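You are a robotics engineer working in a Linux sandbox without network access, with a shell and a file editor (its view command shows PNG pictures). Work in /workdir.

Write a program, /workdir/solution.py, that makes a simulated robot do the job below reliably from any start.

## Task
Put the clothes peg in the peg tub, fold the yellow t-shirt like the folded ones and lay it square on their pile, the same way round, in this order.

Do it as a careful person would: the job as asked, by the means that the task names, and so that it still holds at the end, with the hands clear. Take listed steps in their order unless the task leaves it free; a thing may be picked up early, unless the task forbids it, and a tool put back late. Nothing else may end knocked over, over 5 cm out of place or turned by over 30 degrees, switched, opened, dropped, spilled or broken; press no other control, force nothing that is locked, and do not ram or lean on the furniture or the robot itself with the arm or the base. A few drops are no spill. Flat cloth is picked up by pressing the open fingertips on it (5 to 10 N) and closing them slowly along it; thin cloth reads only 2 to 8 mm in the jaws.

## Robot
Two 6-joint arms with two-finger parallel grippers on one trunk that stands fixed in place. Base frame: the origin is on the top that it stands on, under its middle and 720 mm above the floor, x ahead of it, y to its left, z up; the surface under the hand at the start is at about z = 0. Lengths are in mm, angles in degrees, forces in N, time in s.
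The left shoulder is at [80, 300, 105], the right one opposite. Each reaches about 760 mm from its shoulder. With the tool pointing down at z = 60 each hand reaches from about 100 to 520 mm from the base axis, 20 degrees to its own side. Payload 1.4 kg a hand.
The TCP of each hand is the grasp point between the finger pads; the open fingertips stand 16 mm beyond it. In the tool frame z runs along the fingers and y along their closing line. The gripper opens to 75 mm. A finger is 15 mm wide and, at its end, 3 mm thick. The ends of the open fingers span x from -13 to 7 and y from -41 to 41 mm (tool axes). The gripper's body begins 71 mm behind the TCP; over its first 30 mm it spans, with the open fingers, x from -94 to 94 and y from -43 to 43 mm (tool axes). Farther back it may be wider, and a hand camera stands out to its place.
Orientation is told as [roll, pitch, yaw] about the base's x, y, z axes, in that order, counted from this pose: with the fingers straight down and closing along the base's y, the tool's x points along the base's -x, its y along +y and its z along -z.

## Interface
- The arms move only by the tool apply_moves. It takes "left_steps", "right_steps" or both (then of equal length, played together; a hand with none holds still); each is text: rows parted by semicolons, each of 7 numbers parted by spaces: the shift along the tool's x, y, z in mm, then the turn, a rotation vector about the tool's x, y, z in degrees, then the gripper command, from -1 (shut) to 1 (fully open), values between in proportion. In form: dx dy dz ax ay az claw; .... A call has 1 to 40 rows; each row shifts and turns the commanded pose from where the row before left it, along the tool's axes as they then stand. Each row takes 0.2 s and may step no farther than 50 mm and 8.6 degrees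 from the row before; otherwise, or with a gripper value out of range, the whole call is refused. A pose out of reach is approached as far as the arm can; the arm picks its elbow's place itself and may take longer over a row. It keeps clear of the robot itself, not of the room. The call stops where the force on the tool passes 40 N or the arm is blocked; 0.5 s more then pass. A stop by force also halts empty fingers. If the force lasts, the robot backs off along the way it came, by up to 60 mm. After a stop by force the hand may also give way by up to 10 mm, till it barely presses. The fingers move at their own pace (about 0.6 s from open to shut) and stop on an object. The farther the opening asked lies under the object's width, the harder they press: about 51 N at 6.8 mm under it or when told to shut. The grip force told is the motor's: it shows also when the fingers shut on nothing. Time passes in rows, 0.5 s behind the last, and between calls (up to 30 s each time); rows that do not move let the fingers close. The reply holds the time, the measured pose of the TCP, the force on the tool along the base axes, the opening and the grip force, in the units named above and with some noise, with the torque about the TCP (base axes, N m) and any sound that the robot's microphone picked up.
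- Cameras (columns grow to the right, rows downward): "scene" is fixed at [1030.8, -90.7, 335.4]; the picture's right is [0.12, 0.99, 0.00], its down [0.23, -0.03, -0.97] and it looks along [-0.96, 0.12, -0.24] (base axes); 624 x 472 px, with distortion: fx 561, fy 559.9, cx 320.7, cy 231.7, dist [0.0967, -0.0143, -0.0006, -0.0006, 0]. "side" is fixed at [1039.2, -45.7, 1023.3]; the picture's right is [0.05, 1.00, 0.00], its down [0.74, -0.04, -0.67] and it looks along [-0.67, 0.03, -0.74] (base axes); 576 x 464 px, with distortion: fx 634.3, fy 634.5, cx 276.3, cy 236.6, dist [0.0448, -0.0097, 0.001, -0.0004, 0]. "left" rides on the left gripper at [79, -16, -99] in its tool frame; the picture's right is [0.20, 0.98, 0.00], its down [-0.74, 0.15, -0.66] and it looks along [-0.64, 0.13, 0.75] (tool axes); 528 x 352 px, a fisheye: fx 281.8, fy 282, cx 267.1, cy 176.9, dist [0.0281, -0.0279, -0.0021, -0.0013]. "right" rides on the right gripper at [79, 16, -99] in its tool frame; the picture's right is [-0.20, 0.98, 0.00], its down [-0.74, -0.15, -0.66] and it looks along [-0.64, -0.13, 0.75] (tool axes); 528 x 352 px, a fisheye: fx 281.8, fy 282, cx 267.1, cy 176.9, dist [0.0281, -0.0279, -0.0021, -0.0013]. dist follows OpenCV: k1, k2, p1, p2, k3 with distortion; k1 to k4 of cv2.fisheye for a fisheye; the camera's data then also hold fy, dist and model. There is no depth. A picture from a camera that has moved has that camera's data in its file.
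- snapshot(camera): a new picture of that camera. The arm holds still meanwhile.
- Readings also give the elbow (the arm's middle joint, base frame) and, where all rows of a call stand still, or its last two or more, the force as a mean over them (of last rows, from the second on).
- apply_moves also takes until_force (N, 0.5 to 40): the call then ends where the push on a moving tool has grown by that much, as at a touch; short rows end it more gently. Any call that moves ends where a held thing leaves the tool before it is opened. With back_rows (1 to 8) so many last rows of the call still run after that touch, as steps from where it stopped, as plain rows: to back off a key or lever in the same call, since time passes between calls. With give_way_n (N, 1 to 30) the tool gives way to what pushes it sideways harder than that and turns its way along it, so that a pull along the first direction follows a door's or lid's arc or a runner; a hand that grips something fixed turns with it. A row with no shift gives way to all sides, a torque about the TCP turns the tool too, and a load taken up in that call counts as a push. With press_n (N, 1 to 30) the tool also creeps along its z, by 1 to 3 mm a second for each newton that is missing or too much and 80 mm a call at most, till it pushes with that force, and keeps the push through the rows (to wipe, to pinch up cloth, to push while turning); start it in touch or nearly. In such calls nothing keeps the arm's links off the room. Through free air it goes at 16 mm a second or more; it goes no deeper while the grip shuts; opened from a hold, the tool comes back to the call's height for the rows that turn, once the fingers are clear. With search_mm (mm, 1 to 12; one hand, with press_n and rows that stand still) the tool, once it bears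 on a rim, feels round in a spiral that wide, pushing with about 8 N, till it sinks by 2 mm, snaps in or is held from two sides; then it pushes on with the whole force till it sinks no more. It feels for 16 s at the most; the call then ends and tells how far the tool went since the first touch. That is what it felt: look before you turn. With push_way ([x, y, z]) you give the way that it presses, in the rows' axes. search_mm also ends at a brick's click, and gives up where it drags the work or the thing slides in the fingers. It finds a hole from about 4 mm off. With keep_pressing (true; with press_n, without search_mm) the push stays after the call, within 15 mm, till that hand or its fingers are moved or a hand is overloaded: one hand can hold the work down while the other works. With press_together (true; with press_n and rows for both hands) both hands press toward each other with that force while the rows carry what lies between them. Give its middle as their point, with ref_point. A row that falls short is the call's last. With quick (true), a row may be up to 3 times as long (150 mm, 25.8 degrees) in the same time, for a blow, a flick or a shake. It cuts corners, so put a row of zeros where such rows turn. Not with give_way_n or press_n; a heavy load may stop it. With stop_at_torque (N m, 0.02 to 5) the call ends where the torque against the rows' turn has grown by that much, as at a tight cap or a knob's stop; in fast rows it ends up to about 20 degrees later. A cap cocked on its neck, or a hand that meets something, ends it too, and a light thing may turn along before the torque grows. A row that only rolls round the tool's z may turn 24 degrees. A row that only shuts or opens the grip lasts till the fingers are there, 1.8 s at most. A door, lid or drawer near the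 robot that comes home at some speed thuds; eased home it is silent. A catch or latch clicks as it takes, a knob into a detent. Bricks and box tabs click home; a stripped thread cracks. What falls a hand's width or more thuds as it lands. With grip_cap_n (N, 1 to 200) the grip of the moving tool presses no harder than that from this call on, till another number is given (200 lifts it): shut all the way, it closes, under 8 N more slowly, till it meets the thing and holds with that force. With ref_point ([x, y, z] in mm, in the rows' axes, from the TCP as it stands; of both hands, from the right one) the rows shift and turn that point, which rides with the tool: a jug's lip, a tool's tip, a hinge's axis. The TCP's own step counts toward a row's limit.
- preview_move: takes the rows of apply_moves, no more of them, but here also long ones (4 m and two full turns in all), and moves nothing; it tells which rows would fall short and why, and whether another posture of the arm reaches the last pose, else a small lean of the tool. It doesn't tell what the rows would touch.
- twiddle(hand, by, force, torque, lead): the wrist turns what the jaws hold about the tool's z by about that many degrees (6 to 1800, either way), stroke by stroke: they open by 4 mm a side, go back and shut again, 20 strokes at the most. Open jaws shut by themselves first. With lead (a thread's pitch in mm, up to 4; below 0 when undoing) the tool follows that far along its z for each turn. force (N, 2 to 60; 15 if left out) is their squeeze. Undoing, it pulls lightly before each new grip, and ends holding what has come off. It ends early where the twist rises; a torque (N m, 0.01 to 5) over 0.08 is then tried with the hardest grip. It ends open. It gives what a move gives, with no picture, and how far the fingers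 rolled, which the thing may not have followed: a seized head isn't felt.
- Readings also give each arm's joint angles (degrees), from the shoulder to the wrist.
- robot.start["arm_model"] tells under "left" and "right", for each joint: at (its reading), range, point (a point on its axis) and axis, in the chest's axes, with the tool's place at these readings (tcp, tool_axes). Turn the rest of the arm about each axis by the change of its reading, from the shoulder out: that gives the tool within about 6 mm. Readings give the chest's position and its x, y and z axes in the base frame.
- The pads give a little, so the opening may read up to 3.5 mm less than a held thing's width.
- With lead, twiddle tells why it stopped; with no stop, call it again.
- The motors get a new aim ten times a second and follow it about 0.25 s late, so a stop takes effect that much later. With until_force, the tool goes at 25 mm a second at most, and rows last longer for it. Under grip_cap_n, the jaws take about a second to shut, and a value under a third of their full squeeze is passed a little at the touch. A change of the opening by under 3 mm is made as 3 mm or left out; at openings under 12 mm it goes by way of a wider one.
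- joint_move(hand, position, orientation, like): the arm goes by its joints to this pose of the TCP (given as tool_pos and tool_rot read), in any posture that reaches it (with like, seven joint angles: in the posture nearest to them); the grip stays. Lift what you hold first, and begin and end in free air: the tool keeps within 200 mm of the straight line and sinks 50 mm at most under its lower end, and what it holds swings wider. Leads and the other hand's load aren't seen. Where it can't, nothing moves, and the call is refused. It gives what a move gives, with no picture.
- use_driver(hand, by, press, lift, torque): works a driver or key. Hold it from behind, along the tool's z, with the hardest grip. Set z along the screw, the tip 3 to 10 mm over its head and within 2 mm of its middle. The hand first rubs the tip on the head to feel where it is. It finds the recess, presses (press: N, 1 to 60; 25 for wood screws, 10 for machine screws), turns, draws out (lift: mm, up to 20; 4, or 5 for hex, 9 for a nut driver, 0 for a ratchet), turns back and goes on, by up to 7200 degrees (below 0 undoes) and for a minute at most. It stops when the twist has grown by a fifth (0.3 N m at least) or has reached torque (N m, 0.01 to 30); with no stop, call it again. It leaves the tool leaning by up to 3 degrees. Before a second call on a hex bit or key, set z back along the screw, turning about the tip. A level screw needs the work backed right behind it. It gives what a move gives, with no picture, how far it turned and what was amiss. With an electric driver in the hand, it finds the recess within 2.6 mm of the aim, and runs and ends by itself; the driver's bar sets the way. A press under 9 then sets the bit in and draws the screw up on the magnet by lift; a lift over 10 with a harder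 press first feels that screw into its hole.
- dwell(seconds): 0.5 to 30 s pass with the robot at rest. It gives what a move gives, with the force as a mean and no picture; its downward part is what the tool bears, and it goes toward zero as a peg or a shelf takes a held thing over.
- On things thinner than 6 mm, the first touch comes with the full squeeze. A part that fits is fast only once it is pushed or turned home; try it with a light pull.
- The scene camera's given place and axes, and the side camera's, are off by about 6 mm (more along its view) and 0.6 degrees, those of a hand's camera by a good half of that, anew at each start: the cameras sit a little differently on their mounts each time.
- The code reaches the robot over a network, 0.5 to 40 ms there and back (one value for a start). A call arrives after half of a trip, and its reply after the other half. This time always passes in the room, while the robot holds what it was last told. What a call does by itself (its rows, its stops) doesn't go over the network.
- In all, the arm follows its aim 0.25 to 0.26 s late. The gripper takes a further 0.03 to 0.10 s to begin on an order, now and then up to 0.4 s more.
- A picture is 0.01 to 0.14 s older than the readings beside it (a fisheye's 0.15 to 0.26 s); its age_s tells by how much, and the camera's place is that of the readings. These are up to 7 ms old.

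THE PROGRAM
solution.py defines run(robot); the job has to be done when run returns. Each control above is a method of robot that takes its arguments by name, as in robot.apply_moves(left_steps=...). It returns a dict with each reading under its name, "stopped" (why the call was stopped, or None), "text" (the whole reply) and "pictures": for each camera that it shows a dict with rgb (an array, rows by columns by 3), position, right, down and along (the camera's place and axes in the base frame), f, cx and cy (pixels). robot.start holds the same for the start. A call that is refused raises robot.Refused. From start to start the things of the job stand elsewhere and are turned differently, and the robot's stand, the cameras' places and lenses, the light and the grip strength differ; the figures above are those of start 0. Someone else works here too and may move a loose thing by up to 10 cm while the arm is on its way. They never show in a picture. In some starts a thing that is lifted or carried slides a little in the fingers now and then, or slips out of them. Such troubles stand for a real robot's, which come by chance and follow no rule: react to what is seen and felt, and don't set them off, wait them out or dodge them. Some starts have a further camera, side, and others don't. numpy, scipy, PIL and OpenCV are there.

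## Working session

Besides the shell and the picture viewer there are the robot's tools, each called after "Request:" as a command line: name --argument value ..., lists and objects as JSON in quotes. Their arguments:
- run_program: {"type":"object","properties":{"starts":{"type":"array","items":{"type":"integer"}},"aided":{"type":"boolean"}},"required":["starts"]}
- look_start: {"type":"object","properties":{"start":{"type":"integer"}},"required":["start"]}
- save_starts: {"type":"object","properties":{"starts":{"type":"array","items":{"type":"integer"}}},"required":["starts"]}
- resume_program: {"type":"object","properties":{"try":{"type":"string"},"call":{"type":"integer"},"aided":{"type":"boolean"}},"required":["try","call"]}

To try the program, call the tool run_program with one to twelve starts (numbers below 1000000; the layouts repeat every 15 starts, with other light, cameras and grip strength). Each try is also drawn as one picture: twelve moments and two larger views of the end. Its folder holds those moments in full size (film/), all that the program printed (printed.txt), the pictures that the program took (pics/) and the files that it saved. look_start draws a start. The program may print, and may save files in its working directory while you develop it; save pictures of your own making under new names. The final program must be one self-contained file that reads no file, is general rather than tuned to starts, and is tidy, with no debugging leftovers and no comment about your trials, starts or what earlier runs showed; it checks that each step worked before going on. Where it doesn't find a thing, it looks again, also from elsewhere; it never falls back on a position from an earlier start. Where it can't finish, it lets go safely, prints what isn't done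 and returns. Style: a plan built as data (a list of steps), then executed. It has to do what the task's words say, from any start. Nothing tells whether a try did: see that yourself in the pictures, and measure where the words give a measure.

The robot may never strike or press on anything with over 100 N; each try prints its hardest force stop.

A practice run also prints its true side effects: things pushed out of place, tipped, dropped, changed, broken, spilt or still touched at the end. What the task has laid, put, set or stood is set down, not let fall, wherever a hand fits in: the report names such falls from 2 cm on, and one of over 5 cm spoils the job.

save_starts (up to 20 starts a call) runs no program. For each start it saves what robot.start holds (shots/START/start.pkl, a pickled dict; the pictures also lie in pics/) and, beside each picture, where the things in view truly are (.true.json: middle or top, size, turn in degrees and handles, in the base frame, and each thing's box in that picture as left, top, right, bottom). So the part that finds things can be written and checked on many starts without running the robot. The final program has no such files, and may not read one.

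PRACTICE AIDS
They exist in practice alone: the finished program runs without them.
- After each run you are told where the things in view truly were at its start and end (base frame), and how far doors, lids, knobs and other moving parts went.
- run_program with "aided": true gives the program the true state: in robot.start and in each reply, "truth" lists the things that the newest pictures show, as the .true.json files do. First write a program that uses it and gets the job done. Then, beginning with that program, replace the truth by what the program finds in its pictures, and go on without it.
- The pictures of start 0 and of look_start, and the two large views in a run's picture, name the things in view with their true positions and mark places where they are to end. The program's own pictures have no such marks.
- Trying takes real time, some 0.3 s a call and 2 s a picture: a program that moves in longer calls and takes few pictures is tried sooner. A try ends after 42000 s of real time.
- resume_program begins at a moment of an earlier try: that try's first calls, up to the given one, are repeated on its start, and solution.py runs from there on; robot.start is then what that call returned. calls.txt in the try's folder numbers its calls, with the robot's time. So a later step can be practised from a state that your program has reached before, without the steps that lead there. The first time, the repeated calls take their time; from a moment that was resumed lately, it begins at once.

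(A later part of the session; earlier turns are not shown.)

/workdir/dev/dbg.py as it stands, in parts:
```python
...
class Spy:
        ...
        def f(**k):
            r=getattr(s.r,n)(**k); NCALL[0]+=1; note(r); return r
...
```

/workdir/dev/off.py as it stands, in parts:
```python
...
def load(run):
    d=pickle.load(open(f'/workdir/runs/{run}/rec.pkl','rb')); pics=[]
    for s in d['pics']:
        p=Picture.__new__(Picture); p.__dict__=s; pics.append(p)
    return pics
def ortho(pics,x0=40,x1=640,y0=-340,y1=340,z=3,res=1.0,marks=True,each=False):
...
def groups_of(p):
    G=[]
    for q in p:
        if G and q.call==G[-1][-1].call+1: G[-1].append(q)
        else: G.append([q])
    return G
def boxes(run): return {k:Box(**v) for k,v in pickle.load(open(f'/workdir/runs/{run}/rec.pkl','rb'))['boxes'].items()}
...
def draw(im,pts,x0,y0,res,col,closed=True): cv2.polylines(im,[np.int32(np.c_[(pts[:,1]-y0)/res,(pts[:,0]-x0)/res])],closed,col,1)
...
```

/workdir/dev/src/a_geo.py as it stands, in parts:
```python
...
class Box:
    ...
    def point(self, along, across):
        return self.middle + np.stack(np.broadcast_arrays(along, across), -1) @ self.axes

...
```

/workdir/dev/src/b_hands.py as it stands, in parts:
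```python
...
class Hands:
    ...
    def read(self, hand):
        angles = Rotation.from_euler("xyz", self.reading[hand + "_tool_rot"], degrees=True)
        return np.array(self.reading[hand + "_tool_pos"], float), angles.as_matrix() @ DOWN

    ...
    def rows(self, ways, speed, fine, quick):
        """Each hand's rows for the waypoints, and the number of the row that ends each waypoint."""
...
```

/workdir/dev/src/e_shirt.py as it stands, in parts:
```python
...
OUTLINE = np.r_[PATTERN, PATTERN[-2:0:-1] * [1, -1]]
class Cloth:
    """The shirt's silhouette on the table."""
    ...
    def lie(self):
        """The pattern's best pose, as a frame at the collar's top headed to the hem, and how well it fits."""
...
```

```bash
cd /workdir; cat dev/src/f_job.py; cat dev/x1.py dev/mk.py
```

```text
# ---------------------------------------------------------------- the job

SIDE = dict(left=1, right=-1)
# Joint readings, alike for both arms.
LOOK = np.array([-15, -12, 93, 74, 31, 78.0])
ASIDE = np.array([-40, -20, 70, 70, 90, 0.0])
SURVEY = ([-4, 13, 39, 36, 34, -103], [20, 28, 30, 80, 94, -107], [17, 10, 79, 83, 99, -88], [60, -29, 120, 72, 146, -109],
          [52, -36, 84, 59, 124, 110], [-55, -32, 74, 82, 91, 106], [-4, 30, 65, 81, 49, 96], LOOK)
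FAST = dict(quick=True, speed=500)
BRISK = dict(quick=True, speed=300)
HELD = 0.25  # mm between the jaws that tell of cloth


@dataclass
class Kind:
    """How a loose thing is told in the pictures."""
    name: str
    find: object
    colour: tuple
    level: float


PEG = Kind("clothes peg", find_peg, RED, PEG_HEIGHT / 2)
TUB = Kind("peg tub", find_tub, GREEN, TUB_HEIGHT)


@dataclass
class Nip:
    """A pinch at an edge: one finger stands on the cloth, the other sweeps the edge up to it."""
    edge: np.ndarray
    inward: float
    heading: float  # of the ridge between the jaws, at right angles to `inward`
    depth: float = 26.0
    thick: float = 3.0
    z: float = 0.0

    @property
    def opening(self):
        return self.depth + 14


class Robot:
    """What the hands can do, and what they have seen."""

    def __init__(self, robot):
        self.hands = Hands(robot)
        self.table = self.pile = self.tub_home = None
        self.middle = 0.0  # y of the line on which the shirt is folded

    def go(self, holding=(), **options):
        """Moves the hands named in the options; those in `holding` have to hold cloth after it."""
        ways = {hand: options.pop(hand) for hand in HANDS if hand in options}
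        if not self.hands.move(ways, **options):
            raise Trouble(f"a move was cut short ({self.hands.reading['stopped'] or 'out of reach'})")
        for hand in holding:
            if self.hands.opening(hand) < HELD:
                raise Trouble(f"the {hand} hand holds no cloth")

    def go_both(self, pairs, **options):
        self.go(**dict(zip(HANDS, zip(*pairs))), **options)

    def view(self, hand, spot, height, offset=(0.0, 0.0), **more):
        joints = self.hands.vantage(hand, spot, height, self.table, offset)
        self.go(**{hand: [Way(joints=joints, **more)]}, rest=1, **FAST)
        return self.hands.picture(hand)

    def overlook(self, hands=HANDS):
        turned = {hand: LOOK - [SIDE[hand] * self.middle / 6, 0, 0, 0, 0, 0] for hand in hands}
        self.go(**{hand: [Way(joints=turned[hand], opening=OPEN)] for hand in hands}, rest=1, **FAST)
        return [self.hands.picture(hand) for hand in hands]

    def cloth(self, hands=HANDS, z=3.0):
        return Cloth(self.overlook(hands), self.table, self.pile, z)

    def stance(self, hand, nip):
        """The heading, tilt and lean for a nip that the arm reaches with its elbow well bent."""
        arm, side = self.hands.arms[hand], np.sign(wrap(nip.inward - nip.heading))
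        turned, tilt, off = (a.ravel() for a in np.meshgrid(np.r_[-60:61:5.0], np.r_[-20:56:2.5], np.r_[-6:25:3.0]))
        lean = bearing([nip.opening, nip.thick]) + off
        tools = tool_axes(nip.heading + turned, tilt, side * lean)
        cost = np.abs(turned) + turned ** 2 / 40 + 0.4 * np.abs(tilt) + np.maximum(2.5 * off, -4 * off)
        for z in nip.z, nip.z + 70:
            joints, margin = arm.inverse(at_height(nip.edge, z) - tools @ TIP, tools)
            cost += 30 * np.maximum(MARGIN + 2 - margin, 0) + 4 * np.maximum(42 - joints[:, 2] - arm.crook, 0)
        best = cost.argmin()
        return nip.heading + turned[best], tilt[best], side * lean[best], cost[best]

    def nip(self, force=7.0, **nips):
        """Takes hold of the cloth's edge with one hand or both; gives each hand's heading and tilt."""
        stances = {hand: self.stance(hand, nip)[:3] for hand, nip in nips.items()}

        def ways(*stages):
            listed = {}
            for hand, nip in nips.items():
                tool = tool_axes(*stances[hand])
                inward = unit(stances[hand][0] + 90 * np.sign(wrap(nip.inward - nip.heading)))
                listed[hand] = []
                for z, opening, more in stages:
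                    opening = nip.opening if opening is None else opening
                    xy = nip.edge + inward * (nip.depth - opening / 2 - 2)
                    listed[hand].append(Way(at_height(xy, nip.z + z + dip(tool, opening)), tool, opening, **more))
            return listed

        self.go(**ways((120, None, {}), (75, None, {})), **FAST)
        self.go(**ways((38, None, {})))
        self.go(**ways((15, None, {})), fine=True)
        self.go(**ways((2, None, dict(press=force - 1, rows=2)), (1, 12, dict(press=force, rows=3)), (0, 4, dict(press=force))),
                holding=nips, fine=True, touching=True)
        return {hand: stance[:2] for hand, stance in stances.items()}

    def let_go(self, hands=HANDS, away=(0.0, 0.0), opening=32.0, up=90.0):
        self.go(**{hand: [Way(opening=opening), self.hands.shifted(hand, at_height(np.multiply(away, [1, SIDE[hand]]), up))]
                   for hand in hands}, **BRISK)

    def recover(self, trouble):
        """Sets down over the table whatever the hands still hold, and lets go."""
        print(f"Trying again: {trouble}.")
        hands, ways = self.hands, {}
        for hand in HANDS:
            tip = hands.tip(hand)
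            if HELD < hands.opening(hand) < 30 and tip[2] > 45:
                xy = np.array([np.clip(tip[0], 240, 360), np.clip(tip[1], self.middle - 200, self.middle + 200)])
                ways[hand] = [hands.aloft(hand, xy, z, 0) for z in (max(tip[2], 120), 45)]
        if ways:
            hands.move(ways, **BRISK)
        for hand in HANDS:
            up = max(0, 130 - hands.tip(hand)[2])
            hands.move({hand: [Way(opening=max(45, hands.opening(hand))), hands.shifted(hand, [0, 0, up])]}, grip_cap_n=200)

    def tauten(self, pair, spans, give):
        """Draws the hands apart, span by span, till the cloth holds them back; gives their distance."""
        for span in spans:
            self.go_both([pair(span)], holding=HANDS, touching=True, speed=150)
            got = norm(self.hands.tip("left") - self.hands.tip("right"))
            if span - got > give:
                break
        return got


def look_round(job):
    """Checks the arms against their cameras and finds the table."""
    hands, pictures = job.hands, []
    job.go(**{hand: [hands.shifted(hand, [0, 0, 130])] for hand in HANDS})
    for joints in SURVEY:
        job.go(left=[Way(joints=joints)], right=[Way(joints=joints)], rest=2, **FAST)
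        pictures += [hands.picture(hand) for hand in HANDS]
    calibrate(hands.arms, pictures)
    job.table = find_table(pictures)
    job.pictures = pictures


def look_at_pile(job, rough):
    """The top of the pile, if a closer look shows a rectangle there."""
    spot = at_height(rough.middle, rough.top)
    pictures = [job.view("left", spot, 380, offset) for offset in ((90, -150), (0, 0))]
    calibrate(job.hands.arms, job.pictures + pictures)
    for pile, fill in find_piles(pictures, job.table, level_of(pictures, rough)):
        if fill > 0.8 and norm(pile.middle - rough.middle) < 130:
            return pile
    return None


def find_the_pile(job):
    for rough, _ in find_piles(job.pictures, job.table, 40.0):
        job.pile = look_at_pile(job, rough)
        if job.pile:
            job.middle = min(0.0, job.pile.corners()[:, 1].min() - 230)
            job.go(left=[Way(joints=LOOK)], **FAST)
            return
    raise Trouble("the pile of folded t-shirts isn't to be seen")


def spot(job, kind, rough):
    """Looks at a thing from above, first where it is thought to be, then over the rest of the table."""
    spots = [] if rough is None else [(rough.middle, 280)]
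    for xy, height in spots + [((300, y), 450) for y in (-200, -400, 0)]:
        found = kind.find([job.view("right", at_height(xy, 0), height)], job.table)
        if found and norm(found.middle - xy) > 45:
            found = kind.find([job.view("right", at_height(found.middle, 0), 280)], job.table)
        if found:
            return found
    raise Trouble(f"the {kind.name} isn't to be seen")


def hover(job, kind, thing, ways):
    """Brings the right hand over a thing, and follows it if it has been moved meanwhile; gives its place."""
    for _ in range(4):
        job.go(right=ways(thing), rest=1, **FAST)
        if lies_in(job.hands.picture("right"), job.table, thing, kind.colour, kind.level):
            return thing
        thing = spot(job, kind, thing)
    raise Trouble(f"the {kind.name} isn't where it was seen")


def handy(job, hand, xy, heading, period):
    """The heading, of those that are as good, that suits the wrist best."""
    azimuth = job.hands.arms[hand].azimuth(xy)
    return azimuth + wrap(heading - azimuth, period)


def in_tub(peg, tub):
    return peg is not None and tub.outside(peg.middle) < -15


def put_peg_in_tub(job):
    hands = job.hands

    def over(box, period, z, opening=None):
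        tool = tool_axes(handy(job, "right", box.middle, box.heading, period))
        tool = hands.arms["right"].within_reach(at_height(box.middle, 60), tool)[1]
        return Way(at_height(box.middle, z + dip(tool, 45)), tool, opening)

    job.go(right=[Way(opening=OPEN)], grip_cap_n=200)
    tub = spot(job, TUB, find_tub(job.pictures, job.table))
    peg = spot(job, PEG, find_peg(job.pictures, job.table))
    if not in_tub(peg, tub):
        peg = hover(job, PEG, peg, lambda peg: [over(peg, 180, z, 60) for z in (130, 65)])
        job.go(right=[over(peg, 180, 35)])
        job.go(right=[over(peg, 180, 3)], fine=True, speed=120)
        job.go(right=[Way(opening=0)], grip_cap_n=15, touching=True)
        job.go(right=[hands.shifted("right", [0, 0, 110])])
        tub = hover(job, TUB, spot(job, TUB, tub), lambda tub: [over(tub, 90, 120)])
        if hands.opening("right") < 4:
            raise Trouble("the clothes peg isn't in the hand")
        job.go(right=[over(tub, 90, 75)])
        job.go(right=[over(tub, 90, 8)], fine=True, speed=120)
        job.go(right=[Way(opening=42), over(tub, 90, 110), Way(opening=OPEN)], grip_cap_n=200)
    check_peg(job, tub)


def check_peg(job, tub):
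    job.tub = spot(job, TUB, tub)
    if not in_tub(find_peg([job.hands.picture("right")], job.table), job.tub):
        raise Trouble("the clothes peg isn't in the tub")


def carry_tub(job, goal):
    """Carries the tub by a wall, and sets it down on a goal."""
    hands, hand, tub = job.hands, "right", job.tub
    goal, arm = goal.facing(tub.heading), hands.arms[hand]

    def grip(box, wall, flip, z, **more):
        return way(box.middle + (tub.size.mean() / 2 - 2) * unit(box.heading + wall), z, box.heading + wall + flip, **more)

    def ease(choice):
        ways = [grip(box, *choice, 45) for box in (tub, goal)]
        joints, margin = arm.inverse(np.array([w.tip - w.tool @ TIP for w in ways]), np.array([w.tool for w in ways]))
        return min(margin.min(), 25) - np.abs(joints[:, 5]).max() / 20

    choice = max(((wall, flip) for wall in (0, 90, 180, 270) for flip in (90, -90)), key=ease)
    tub = hover(job, TUB, tub, lambda found: [grip(found.facing(tub.heading), *choice, 125, opening=36)]).facing(tub.heading)
    job.go(**{hand: [grip(tub, *choice, 75)]})
    job.go(**{hand: [grip(tub, *choice, 28)]}, fine=True, speed=120)
    job.go(**{hand: [Way(opening=0)]}, grip_cap_n=25, touching=True)
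    if hands.opening(hand) < HELD:
        raise Trouble("the peg tub isn't in the hand")
    job.go(**{hand: [grip(tub, *choice, 42), grip(goal, *choice, 42)]}, speed=150)
    job.go(**{hand: [grip(goal, *choice, 27)]}, speed=80, fine=True, touching=True)
    job.go(**{hand: [Way(opening=30), grip(goal, *choice, 130), Way(opening=OPEN)]}, grip_cap_n=200)
    check_peg(job, goal)
    if norm(job.tub.middle - goal.middle) > 20 or abs(wrap(job.tub.heading - goal.heading, 90)) > 15:
        raise Trouble("the peg tub doesn't stand where it should")


def make_room(job):
    """Sets the tub aside, in the table's front right corner."""
    corner = replace(job.table, middle=job.table.corners(-70)[1])
    job.tub_home = job.tub_home or job.tub
    if norm(job.tub.middle - corner.middle) > 25:
        carry_tub(job, corner)


def put_tub_back(job):
    job.tub = spot(job, TUB, job.tub)
    if norm(job.tub.middle - job.tub_home.middle) > 15 or abs(wrap(job.tub.heading - job.tub_home.heading, 90)) > 10:
        carry_tub(job, job.tub_home)

SNAP=('lay_out','lay_by')
def report(job):
    say('table',I(job.table.corners()[1:3]),'pile',I(job.pile.middle),round(job.pile.heading),I(job.pile.size),job.pile.top,'middle',job.middle,'truth',[(I(t['centre']),t['yaw']-90) for n,t in THINGS.items() if n.endswith('shirt2')])
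_lie=Cloth.lie; NL=[0]; MAXL=5
def lie(c):
    f,sc=_lie(c); NL[0]+=1
    m=[c.matched(f,e,sd) for e in (('shoulder','sleeve'),('side',),('cuff',)) for sd in (1,-1)]
    say('fit',I(f.middle),round(f.heading),round(sc,2),'face',c.face,np.round(m,1))
    if NL[0]>MAXL: raise SystemError('enough')
    return f,sc
Cloth.lie=lie
_rec=Robot.recover
def recover(job,t): say('RECOVER',t); _rec(job,t)
Robot.recover=recover
# usage: mk.py exp.py[,more.py] "step1 step2 ..." [run_dir_name step_name]
import sys,glob,base64,zlib
src=''.join(open(f).read() for f in sorted(glob.glob('/workdir/dev/src/*.py')))
src+=open('/workdir/dev/dbg.py').read()+open('/workdir/dev/harness.py').read()
for f in sys.argv[1].split(','): src+=open('/workdir/dev/'+f).read()
if len(sys.argv)>3:
    f=sorted(glob.glob(f'/workdir/runs/{sys.argv[3]}/state_*_{sys.argv[4]}.pkl'))[-1]
    src+=f"\nRESUME={base64.b64encode(zlib.compress(open(f,'rb').read())).decode()!r}\n"
    print('resume',sys.argv[3],'call',int(f.split('state_')[1].split('_')[0]))
src+=f"\ndef run(robot): play(robot,[{','.join(sys.argv[2].split())}])\n"
open('/workdir/solution.py','w').write(src)
compile(src,'s','exec')
```

```bash
cd /workdir; cat dev/t_lie.py dev/off.py dev/rows.py dev/dbg.py dev/harness.py; cat dev/src/d_vision.py; ls runs | tail -12; ls runs/039_start45 runs/039_start45/pics | head -80
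```

```text
exec(open('/workdir/dev/off.py').read())
run=sys.argv[1]; ims=[]; N=int(os.environ.get('N',2))
for s in sys.argv[2:]:
    d=f'{run}_start{s}'; B=boxes(d); G=[g for g in groups_of(load(d))[8:] if len(g)==2]
    for g in G[-N:]:
        c=Cloth(g,B['table'],B['pile']); f,sc=c.lie(); im=ortho(g,20,660,-420,420,res=1.7)
        draw(im,f.point(*OUTLINE.T),20,-420,1.7,(0,0,255)); draw(im,c.rim,20,-420,1.7,(255,255,255))
        m=[c.matched(f,e,sd) for e,sd in ((('neck',),None),(('shoulder','sleeve'),1),(('shoulder','sleeve'),-1),(('side',),1),(('side',),-1),(('hem',),None))]
        cv2.putText(im,f"{s} {sc:.2f} h{f.heading:.0f} {'B' if c.badge is not None else ''} "+' '.join(f'{v:.1f}' for v in m),(5,18),0,.55,(255,255,255),2); ims.append(im)
while len(ims)%4: ims.append(ims[0]*0)
cv2.imwrite('/workdir/view/a.png',np.vstack([np.hstack(ims[i:i+4]) for i in range(0,len(ims),4)]))
import glob,pickle,sys,os
exec(''.join(open(f).read() for f in sorted(glob.glob('/workdir/dev/src/*.py'))))
def load(run):
    d=pickle.load(open(f'/workdir/runs/{run}/rec.pkl','rb')); pics=[]
    for s in d['pics']:
        p=Picture.__new__(Picture); p.__dict__=s; pics.append(p)
    return pics
def ortho(pics,x0=40,x1=640,y0=-340,y1=340,z=3,res=1.0,marks=True,each=False):
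    X,Y=np.meshgrid(np.arange(x0,x1,res),np.arange(y0,y1,res),indexing='ij'); P=np.dstack([X,Y,np.full(X.shape,z)])
    out=np.zeros((*X.shape,3),np.uint8); best=np.full(X.shape,1e9)
    for p in pics:
        px=np.float32(p.project(P)); s=cv2.remap(np.float32(p.free),px,None,cv2.INTER_LINEAR)>.99
        d=np.linalg.norm(P-p.position,axis=-1); d=d*d/(p.position[2]-z); s&=d<best; best[s]=d[s]
        out[s]=cv2.remap(p.rgb,px,None,cv2.INTER_CUBIC)[s]
    im=out[...,::-1].copy(); c=lambda q:(int((q[1]-y0)/res),int((q[0]-x0)/res))
    for x in range(0,701,100):
        for y in range(-700,801,100): cv2.circle(im,c((x,y)),2,(255,255,255) if x!=300 and y else (0,0,0),-1)
    t=getattr(pics[-1],'truth',{}).get('yellow t-shirt')
    if t and marks:
        for i,q in enumerate(t['own_corners']+[t['neck']]): cv2.circle(im,c(q),3,(0,0,255),-1); cv2.putText(im,str(i),c(q),0,.5,(0,0,255))
    return im
def groups_of(p):
    G=[]
    for q in p:
        if G and q.call==G[-1][-1].call+1: G[-1].append(q)
        else: G.append([q])
    return G
def boxes(run): return {k:Box(**v) for k,v in pickle.load(open(f'/workdir/runs/{run}/rec.pkl','rb'))['boxes'].items()}
I=lambda v:np.round(v).astype(int).tolist()
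def draw(im,pts,x0,y0,res,col,closed=True): cv2.polylines(im,[np.int32(np.c_[(pts[:,1]-y0)/res,(pts[:,0]-x0)/res])],closed,col,1)
def arms_of(run):
    st=pickle.load(open(sorted(glob.glob(f'/workdir/runs/{run}/state_*'))[0],'rb')); A={h:Arm(st['start']['arm_model'][h],np.array(st['start']['chest position'])) for h in HANDS}
    for h in HANDS: A[h].errors=st['errors'][h]
    return A
# rows.py run starts... : one row per start; env K=last side pictures, N=last orthos
exec(open('/workdir/dev/off.py').read())
run=sys.argv[1]; K=int(os.environ.get('K',4)); N=int(os.environ.get('N',2)); H=int(os.environ.get('H',250)); rows=[]
X=[int(v) for v in os.environ.get('X','20,620,-340,400').split(',')]
for s in sys.argv[2:]:
    d=f'{run}_start{s}'; p=load(d); F=[f for f in sorted(glob.glob(f'/workdir/runs/{d}/pics/*side.png')) if '/000_' not in f] or [f for f in sorted(glob.glob(f'/workdir/runs/{d}/pics/*scene.png')) if '/000_' not in f]
    ims=[cv2.imread(f) for f in F[-K:]] if K else []
    ims=[i[int(.1*len(i)):int(.92*len(i)),int(.08*i.shape[1]):int(.95*i.shape[1])] for i in ims]
    groups=[]
    for q in p:
        if groups and q.call==groups[-1][-1].call+1: groups[-1].append(q)
        else: groups.append([q])
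    ims+=[ortho(g,*X,res=1.2) for g in groups[-N:]] if N else []
    ims=[cv2.resize(i,(int(i.shape[1]*H/i.shape[0]),H),interpolation=cv2.INTER_AREA) for i in ims]
    r=np.hstack(ims); cv2.putText(r,s,(5,20),0,.7,(0,0,255),2); rows.append(r)
C=int(os.environ.get('C',1)); W=max(r.shape[1] for r in rows); rows=[np.pad(r,((0,0),(0,W-r.shape[1]),(0,0))) for r in rows]
while len(rows)%C: rows.append(rows[0]*0)
cv2.imwrite('/workdir/view/a.png',np.vstack([np.hstack(rows[i:i+C]) for i in range(0,len(rows),C)]))


import time, pickle, sys
LOG=open('log.txt','w'); T0=time.time(); THINGS={}; NCALL=[0]; REC=[]; CL=[]
def say(*a): print(*a,file=LOG,flush=True)
def I(v): return str(np.round(np.array(v,float)).astype(int).tolist()).replace(' ','')
def note(r):
    for t in r.get('truth') or []:
        n=t['name']
        if n.startswith('folded'): n+=str(int(t['centre'][2]//21))
        THINGS[n]=t
class Spy:
    def __init__(s,robot,start=None): s.r=robot; s.start=start or robot.start; s.Refused=robot.Refused; note(robot.start)
    def __getattr__(s,n):
        def f(**k):
            r=getattr(s.r,n)(**k); NCALL[0]+=1; note(r); return r
        return f
_move=Hands.move
def move(self,ways,*a,**k):
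    t=self.reading['clock']; ok=_move(self,ways,*a,**k); L=self.reading; s=THINGS.get('yellow t-shirt'); f=sys._getframe(1)
    while f.f_code.co_name in('go','go_both'): f=f.f_back
    def one(h):
        p,R=self.pose(h); y=R[:,1]; w=[w for w in ways[h] if w.tip is not None]
        return f"|{h[0]} {I(self.tip(h))}"+(f"e{I(self.tip(h)-w[-1].tip)}" if w else '')+f" h{self.heading(h):.0f} t{np.degrees(np.arccos(-R[2,2])):.0f} lv{np.degrees(np.arcsin(y[2])):.0f} F{I(L[h+'_ft_force'])} op{L[h+'_opening']}"
    say(f"[{NCALL[0]} {time.time()-T0:.0f}s {L['clock']:.0f}+{L['clock']-t:.1f}] {f.f_code.co_name}",L['stopped'] or '',*[x[:150] for x in L['text'].split('\n') if not x.startswith(('stops so far','left_','right_','left joints','right joints','chest','clock'))],*[one(h) for h in ways],*(['T',I(np.array(s['own_corners']+[s['neck']]))] if s and f.f_code.co_name in('overlook','view','tauten') else []))
    if f.f_code.co_name.startswith(SNAP) and ok: snap(self)
    return ok
SNAP=()
Hands.move=move
_pic=Hands.picture
def picture(self,hand):
    p=_pic(self,hand); p.call=NCALL[0]; p.truth=dict(THINGS); REC.append(p); return p
Hands.picture=picture
def dump(job):
    pickle.dump(dict(pics=[p.__dict__ for p in REC],errors={h:job.hands.arms[h].errors for h in HANDS},boxes={k:v.__dict__ for k,v in job.__dict__.items() if isinstance(v,Box)}),open('rec.pkl','wb'))
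def snap(hands):
    try: hands.robot.snapshot(camera='side')
    except Exception as e: hands.robot.snapshot(camera='scene')

# ---- dev harness: steps with saved states
RESUME=None
def pack(v): return ('Box',v.__dict__) if isinstance(v,Box) else v
def unpack(v): return Box(**v[1]) if isinstance(v,tuple) and len(v)==2 and isinstance(v[0],str) and v[0]=='Box' else v
def save_state(job,name):
    h=job.hands
    st=dict(start={k:v for k,v in h.robot.start.items() if k in('arm_model','chest position')},errors={k:a.errors for k,a in h.arms.items()},
            command=h.command,settled=h.settled,lag=h.lag,aperture=h.aperture,mounts=h.mounts,ncall=NCALL[0],things=dict(THINGS),
            attrs={k:pack(v) for k,v in job.__dict__.items() if k not in('hands','pics','pictures')})
    pickle.dump(st,open(f'state_{NCALL[0]:03d}_{name}.pkl','wb'))
def make_job(robot,cls):
    if RESUME is None: return cls(Spy(robot))
    import base64,zlib
    st=pickle.loads(zlib.decompress(base64.b64decode(RESUME))); THINGS.update(st['things']); NCALL[0]=st['ncall']
    spy=Spy(robot,{**st['start'],**robot.start,'pictures':{h:dict(rgb=0,position=[0]*3,right=[0]*3,down=[0]*3,along=[0]*3,f=1,cx=1,cy=1) for h in HANDS}})
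    if 'left_tool_pos' not in spy.start: spy.start.update({k:v for k,v in robot.dwell(seconds=0.5).items() if k!='pictures'}); NCALL[0]+=1; note(spy.start)
    job=cls(spy); h=job.hands
    for k in HANDS: h.arms[k].errors=st['errors'][k]
    h.command,h.settled,h.lag,h.aperture,h.mounts=st['command'],st['settled'],st['lag'],st['aperture'],st['mounts']; job.__dict__.update({k:unpack(v) for k,v in st['attrs'].items()})
    return job
def play(robot,steps):
    job=make_job(robot,Robot)
    try:
        for f in steps:
            say('==',f.__name__); f(job); save_state(job,f.__name__)
    except Exception:
        import traceback; say('FAILED',traceback.format_exc()[-700:])
    finally: dump(job)


# ---------------------------------------------------------------- seeing the table

CELL = 2.0
CORNER = np.array([-80.0, -760.0])
GRID = np.stack(np.meshgrid(np.arange(370), np.arange(830), indexing="ij"), -1) * CELL + CORNER
PEG_HEIGHT, TUB_HEIGHT = 17.0, 50.0


def to_cells(xy):
    return (np.asarray(xy) - CORNER) / CELL


def sample(grid_values, xy):
    cells = np.moveaxis(to_cells(xy), -1, 0)
    return ndimage.map_coordinates(np.float32(grid_values), cells.reshape(2, -1), order=1, mode="nearest").reshape(cells.shape[1:])


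def channels(rgb):
    return np.moveaxis(cv2.GaussianBlur(np.float32(rgb), (0, 0), 0.7), -1, 0)


def yellowness(rgb):
    red, green, blue = channels(rgb)
    return (np.minimum(red, green) - blue) / (np.maximum(red, green) + blue + 20)


def redness(rgb):
    red, green, blue = channels(rgb)
    return (red - green - np.maximum(green - blue, 0)) / (red + green + 20)


def greenness(rgb):
    red, green, blue = channels(rgb)
    return (green - np.maximum(red, blue)) / (green + np.maximum(red, blue) + 20)


def blueness(rgb):
    red, _, blue = channels(rgb)
    return (blue - red) / (blue + red + 20)


def table_coloured(rgb):
    return (blueness(rgb) > 0.14) & (greenness(rgb) < 0.02)


YELLOW, RED, GREEN = (yellowness, 0.13), (redness, 0.04), (greenness, 0.07)


def from_above(picture, values, z=0.0, steepest=0.5, grid=GRID):
    """A picture's values laid on a level, and where that level is in view."""
    points = np.dstack([grid, np.broadcast_to(z, grid.shape[:2])])
    pixels = np.float32(picture.project(points))
    seen = cv2.remap(np.float32(picture.free), pixels, None, cv2.INTER_LINEAR) > 0.99
    seen &= picture.position[2] - z > steepest * np.linalg.norm(points - picture.position, axis=-1)
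    return cv2.remap(np.float32(values), pixels, None, cv2.INTER_LINEAR), seen


def filled(corners):
    cells = np.int32(np.round(8 * to_cells(corners)[:, ::-1]))
    return cv2.fillPoly(np.zeros(GRID.shape[:2], np.uint8), [cells], 1, shift=3) > 0


def hidden_by(box, eye):
    """The part of the table that a box covers, as seen from a place."""
    foot = box.corners(8)
    corners = np.r_[foot, eye[:2] + (foot - eye[:2]) * eye[2] / max(eye[2] - box.top, 20)]
    return filled(cv2.convexHull(np.float32(corners))[:, 0])


def coloured(pictures, colour, z, beside=None):
    """Where a colour lies on a level: some picture shows it and none the bare table. Also where the table is bare."""
    measure, limit = colour
    shown, bare = np.zeros((2, *GRID.shape[:2]), bool)
    for picture in pictures:
        values, seen = from_above(picture, np.dstack([measure(picture.rgb), table_coloured(picture.rgb)]), z)
        if beside:
            seen &= ~hidden_by(beside, picture.position)
        shown |= seen & (values[..., 0] > limit)
        bare |= seen & (values[..., 0] <= limit) & (ndimage.maximum_filter(values[..., 1], 7) > 0.5)
    return shown & ~bare, bare


def disc(radius):
    width = 2 * int(radius / CELL) + 1
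    return cv2.getStructuringElement(cv2.MORPH_ELLIPSE, (width, width))


def patches(mask, least):
    """The mask's connected parts of at least this area, holes filled, largest first."""
    labels, count = ndimage.label(ndimage.binary_fill_holes(mask))
    areas = np.bincount(labels.ravel(), minlength=count + 1)[1:] * CELL ** 2
    return [labels == index + 1 for index in np.argsort(-areas) if areas[index] >= least]


def find_table(pictures):
    """The rectangle that holds the most blue and the least of anything else."""
    votes = np.zeros(GRID.shape[:2])
    for picture in pictures:
        values, seen = from_above(picture, np.dstack([blueness(picture.rgb), yellowness(picture.rgb)]))
        seen &= values[..., 1] < YELLOW[1]
        near = seen & (np.abs(GRID - [280, 0]).max(-1) < 300) & (values[..., 0] > 0.14)
        if near.sum() > 1000:
            votes += seen * np.sign(values[..., 0] - 0.62 * np.median(values[near, 0]))
    points, votes = GRID[GRID[..., 0] > 150], np.sign(votes)[GRID[..., 0] > 150]

    def reach(values, weights):
        order = np.argsort(values)
        order = order[values[order] > 0]
        total = np.cumsum(weights[order])
        return values[order][total.argmax()]

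    def fit(heading):
        x, y = (points @ unit(heading), points @ unit(heading + 90))
        front = reach(x, votes * (np.abs(y) < 350))
        left, right = (reach(sign * y, votes * (x < front)) for sign in (1, -1))
        box = Box(np.zeros(2), heading, np.array([front + 100, left + right]))
        box.middle = box.point((front - 100) / 2, (left - right) / 2)
        return votes[box.outside(points) < 0].sum(), box

    return max((fit(heading) for heading in np.r_[-6:6.1:0.5]), key=lambda found: found[0])[1]


def find_peg(pictures, table, z=PEG_HEIGHT / 2):
    mask = coloured(pictures, RED, z)[0]
    for patch in patches(cv2.morphologyEx(np.uint8(mask), cv2.MORPH_CLOSE, disc(7)), 400):
        points = GRID[patch]
        along = np.linalg.eigh(np.cov(points.T))[1][:, 1]
        peg = Box(np.zeros(2), bearing(along), np.zeros(2), PEG_HEIGHT)
        local = peg.local(points)
        peg.middle, peg.size = peg.point((local[:, 0].min() + local[:, 0].max()) / 2, local[:, 1].mean()), np.ptp(local, axis=0)
        if 50 < peg.size[0] < 120 and peg.size[1] < 50 and table.outside(peg.middle) < -10:
            return peg
    return None


def find_tub(pictures, table):
    mask = coloured(pictures, GREEN, TUB_HEIGHT)[0] & (table.outside(GRID) < 20)
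    for patch in patches(cv2.morphologyEx(np.uint8(mask), cv2.MORPH_OPEN, disc(3)), 2500):
        tub = Box.round(GRID[patch], TUB_HEIGHT)
        if tub.size.min() > 80 and np.ptp(tub.size) < 20:
            return tub
    return None


def find_piles(pictures, table, top):
    """Rectangles round the large yellow patches, headed away from the robot, with how well they are filled."""
    mask = ndimage.binary_fill_holes(coloured(pictures, YELLOW, top)[0] & (table.outside(GRID) < 10))
    found = []
    for patch in patches(cv2.morphologyEx(np.uint8(mask), cv2.MORPH_OPEN, disc(32)), 10000):
        near = mask & (Box.round(GRID[patch]).outside(GRID) < 15)
        points = GRID[cv2.morphologyEx(np.uint8(near), cv2.MORPH_OPEN, disc(10)) > 0]
        box = Box.round(points, top).facing(0)
        hull = cv2.contourArea(cv2.convexHull(np.float32(points)))
        found.append((hull / box.size.prod(), box, len(points) * CELL ** 2 / box.size.prod()))
    return [item[1:] for item in sorted(found, key=lambda item: -item[0])]


def lies_in(picture, table, box, colour, z):
    """Whether a picture shows a colour in a box, and next to none of it round about."""
    off = box.outside(GRID[coloured([picture], colour, z)[0] & (table.outside(GRID) < -25)])
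    return (off < 10).sum() * CELL ** 2 > 300 and (off < 10).sum() > 0.93 * (off < 60).sum()


def level_of(pictures, box):
    """The height at which two pictures agree best about the print in the middle of a box."""
    grid = box.point(*np.meshgrid(np.r_[-60:100:2.0], np.r_[-70:70:2.0]))
    tints = [blueness(picture.rgb) for picture in pictures]

    def likeness(z):
        (a, seen_a), (b, seen_b) = (from_above(picture, tint, z, grid=grid) for picture, tint in zip(pictures, tints))
        both = seen_a & seen_b
        return np.corrcoef(a[both], b[both])[0, 1] if both.mean() > 0.3 else -1

    return max(np.r_[10:150:1.0], key=likeness)
038_start55
038_start59
039_start45
039_start46
039_start47
039_start48
039_start50
039_start52
039_start54
039_start55
039_start58
039_start59
runs/039_start45:
calls.txt
film
film.png
log.txt
pics
printed.txt
rec.pkl
solution.py
state_025_look_round.pkl
state_030_find_the_pile.pkl
state_030_report.pkl
state_051_put_peg_in_tub.pkl
state_062_make_room.pkl

runs/039_start45/pics:
000_left.json
000_left.png
000_right.json
000_right.png
000_scene.json
000_scene.png
000_side.json
000_side.png
003_left.json
003_left.png
004_right.json
004_right.png
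007_left.json
007_left.png
008_right.json
008_right.png
010_left.json
010_left.png
011_right.json
011_right.png
013_left.json
013_left.png
014_right.json
014_right.png
017_left.json
017_left.png
018_right.json
018_right.png
020_left.json
020_left.png
021_right.json
021_right.png
023_left.json
023_left.png
024_right.json
024_right.png
027_left.json
027_left.png
028_right.json
028_right.png
031_left.json
031_left.png
033_left.json
033_left.png
038_right.json
038_right.png
040_right.json
040_right.png
043_right.json
043_right.png
050_right.json
050_right.png
052_right.json
052_right.png
058_right.json
058_right.png
059_right.json
059_right.png
061_right.json
061_right.png
071_right.json
071_right.png
072_right.json
072_right.png
```

```bash
cd /workdir; cat > dev/t_lie.py <<'E'
exec(open('/workdir/dev/off.py').read())
run=sys.argv[1]; rows=[]; N=int(os.environ.get('N',2)); res=float(os.environ.get('R',2.6))
for s in sys.argv[2:]:
    d=f'{run}_start{s}'; B=boxes(d); ims=[]
    G=[g for g in groups_of(load(d))[8:] if len(g)==2 and {p.hand for p in g}=={'left','right'}]
    for g in G[-N:]:
        im=ortho(g,20,660,-420,420,res=res)
        try:
            c=Cloth(g,B['table'],B['pile']); f,sc=c.lie()
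            draw(im,f.point(*OUTLINE.T),20,-420,res,(0,0,255))
            cv2.putText(im,f"{s} {sc:.2f} h{f.heading:.0f} {'B' if c.badge is not None else ''}",(5,18),0,.55,(255,255,255),2)
        except Trouble: pass
        ims.append(im)
    while len(ims)<N: ims.append(ims[0]*0)
    rows.append(np.hstack(ims))
cv2.imwrite('/workdir/view/a.png',np.vstack(rows))
E
N=6 python3 dev/t_lie.py 039 45 46 47 48 50 && cp view/a.png view/b.png && N=6 python3 dev/t_lie.py 039 52 54 55 58 59
```

```text
(no output)
```

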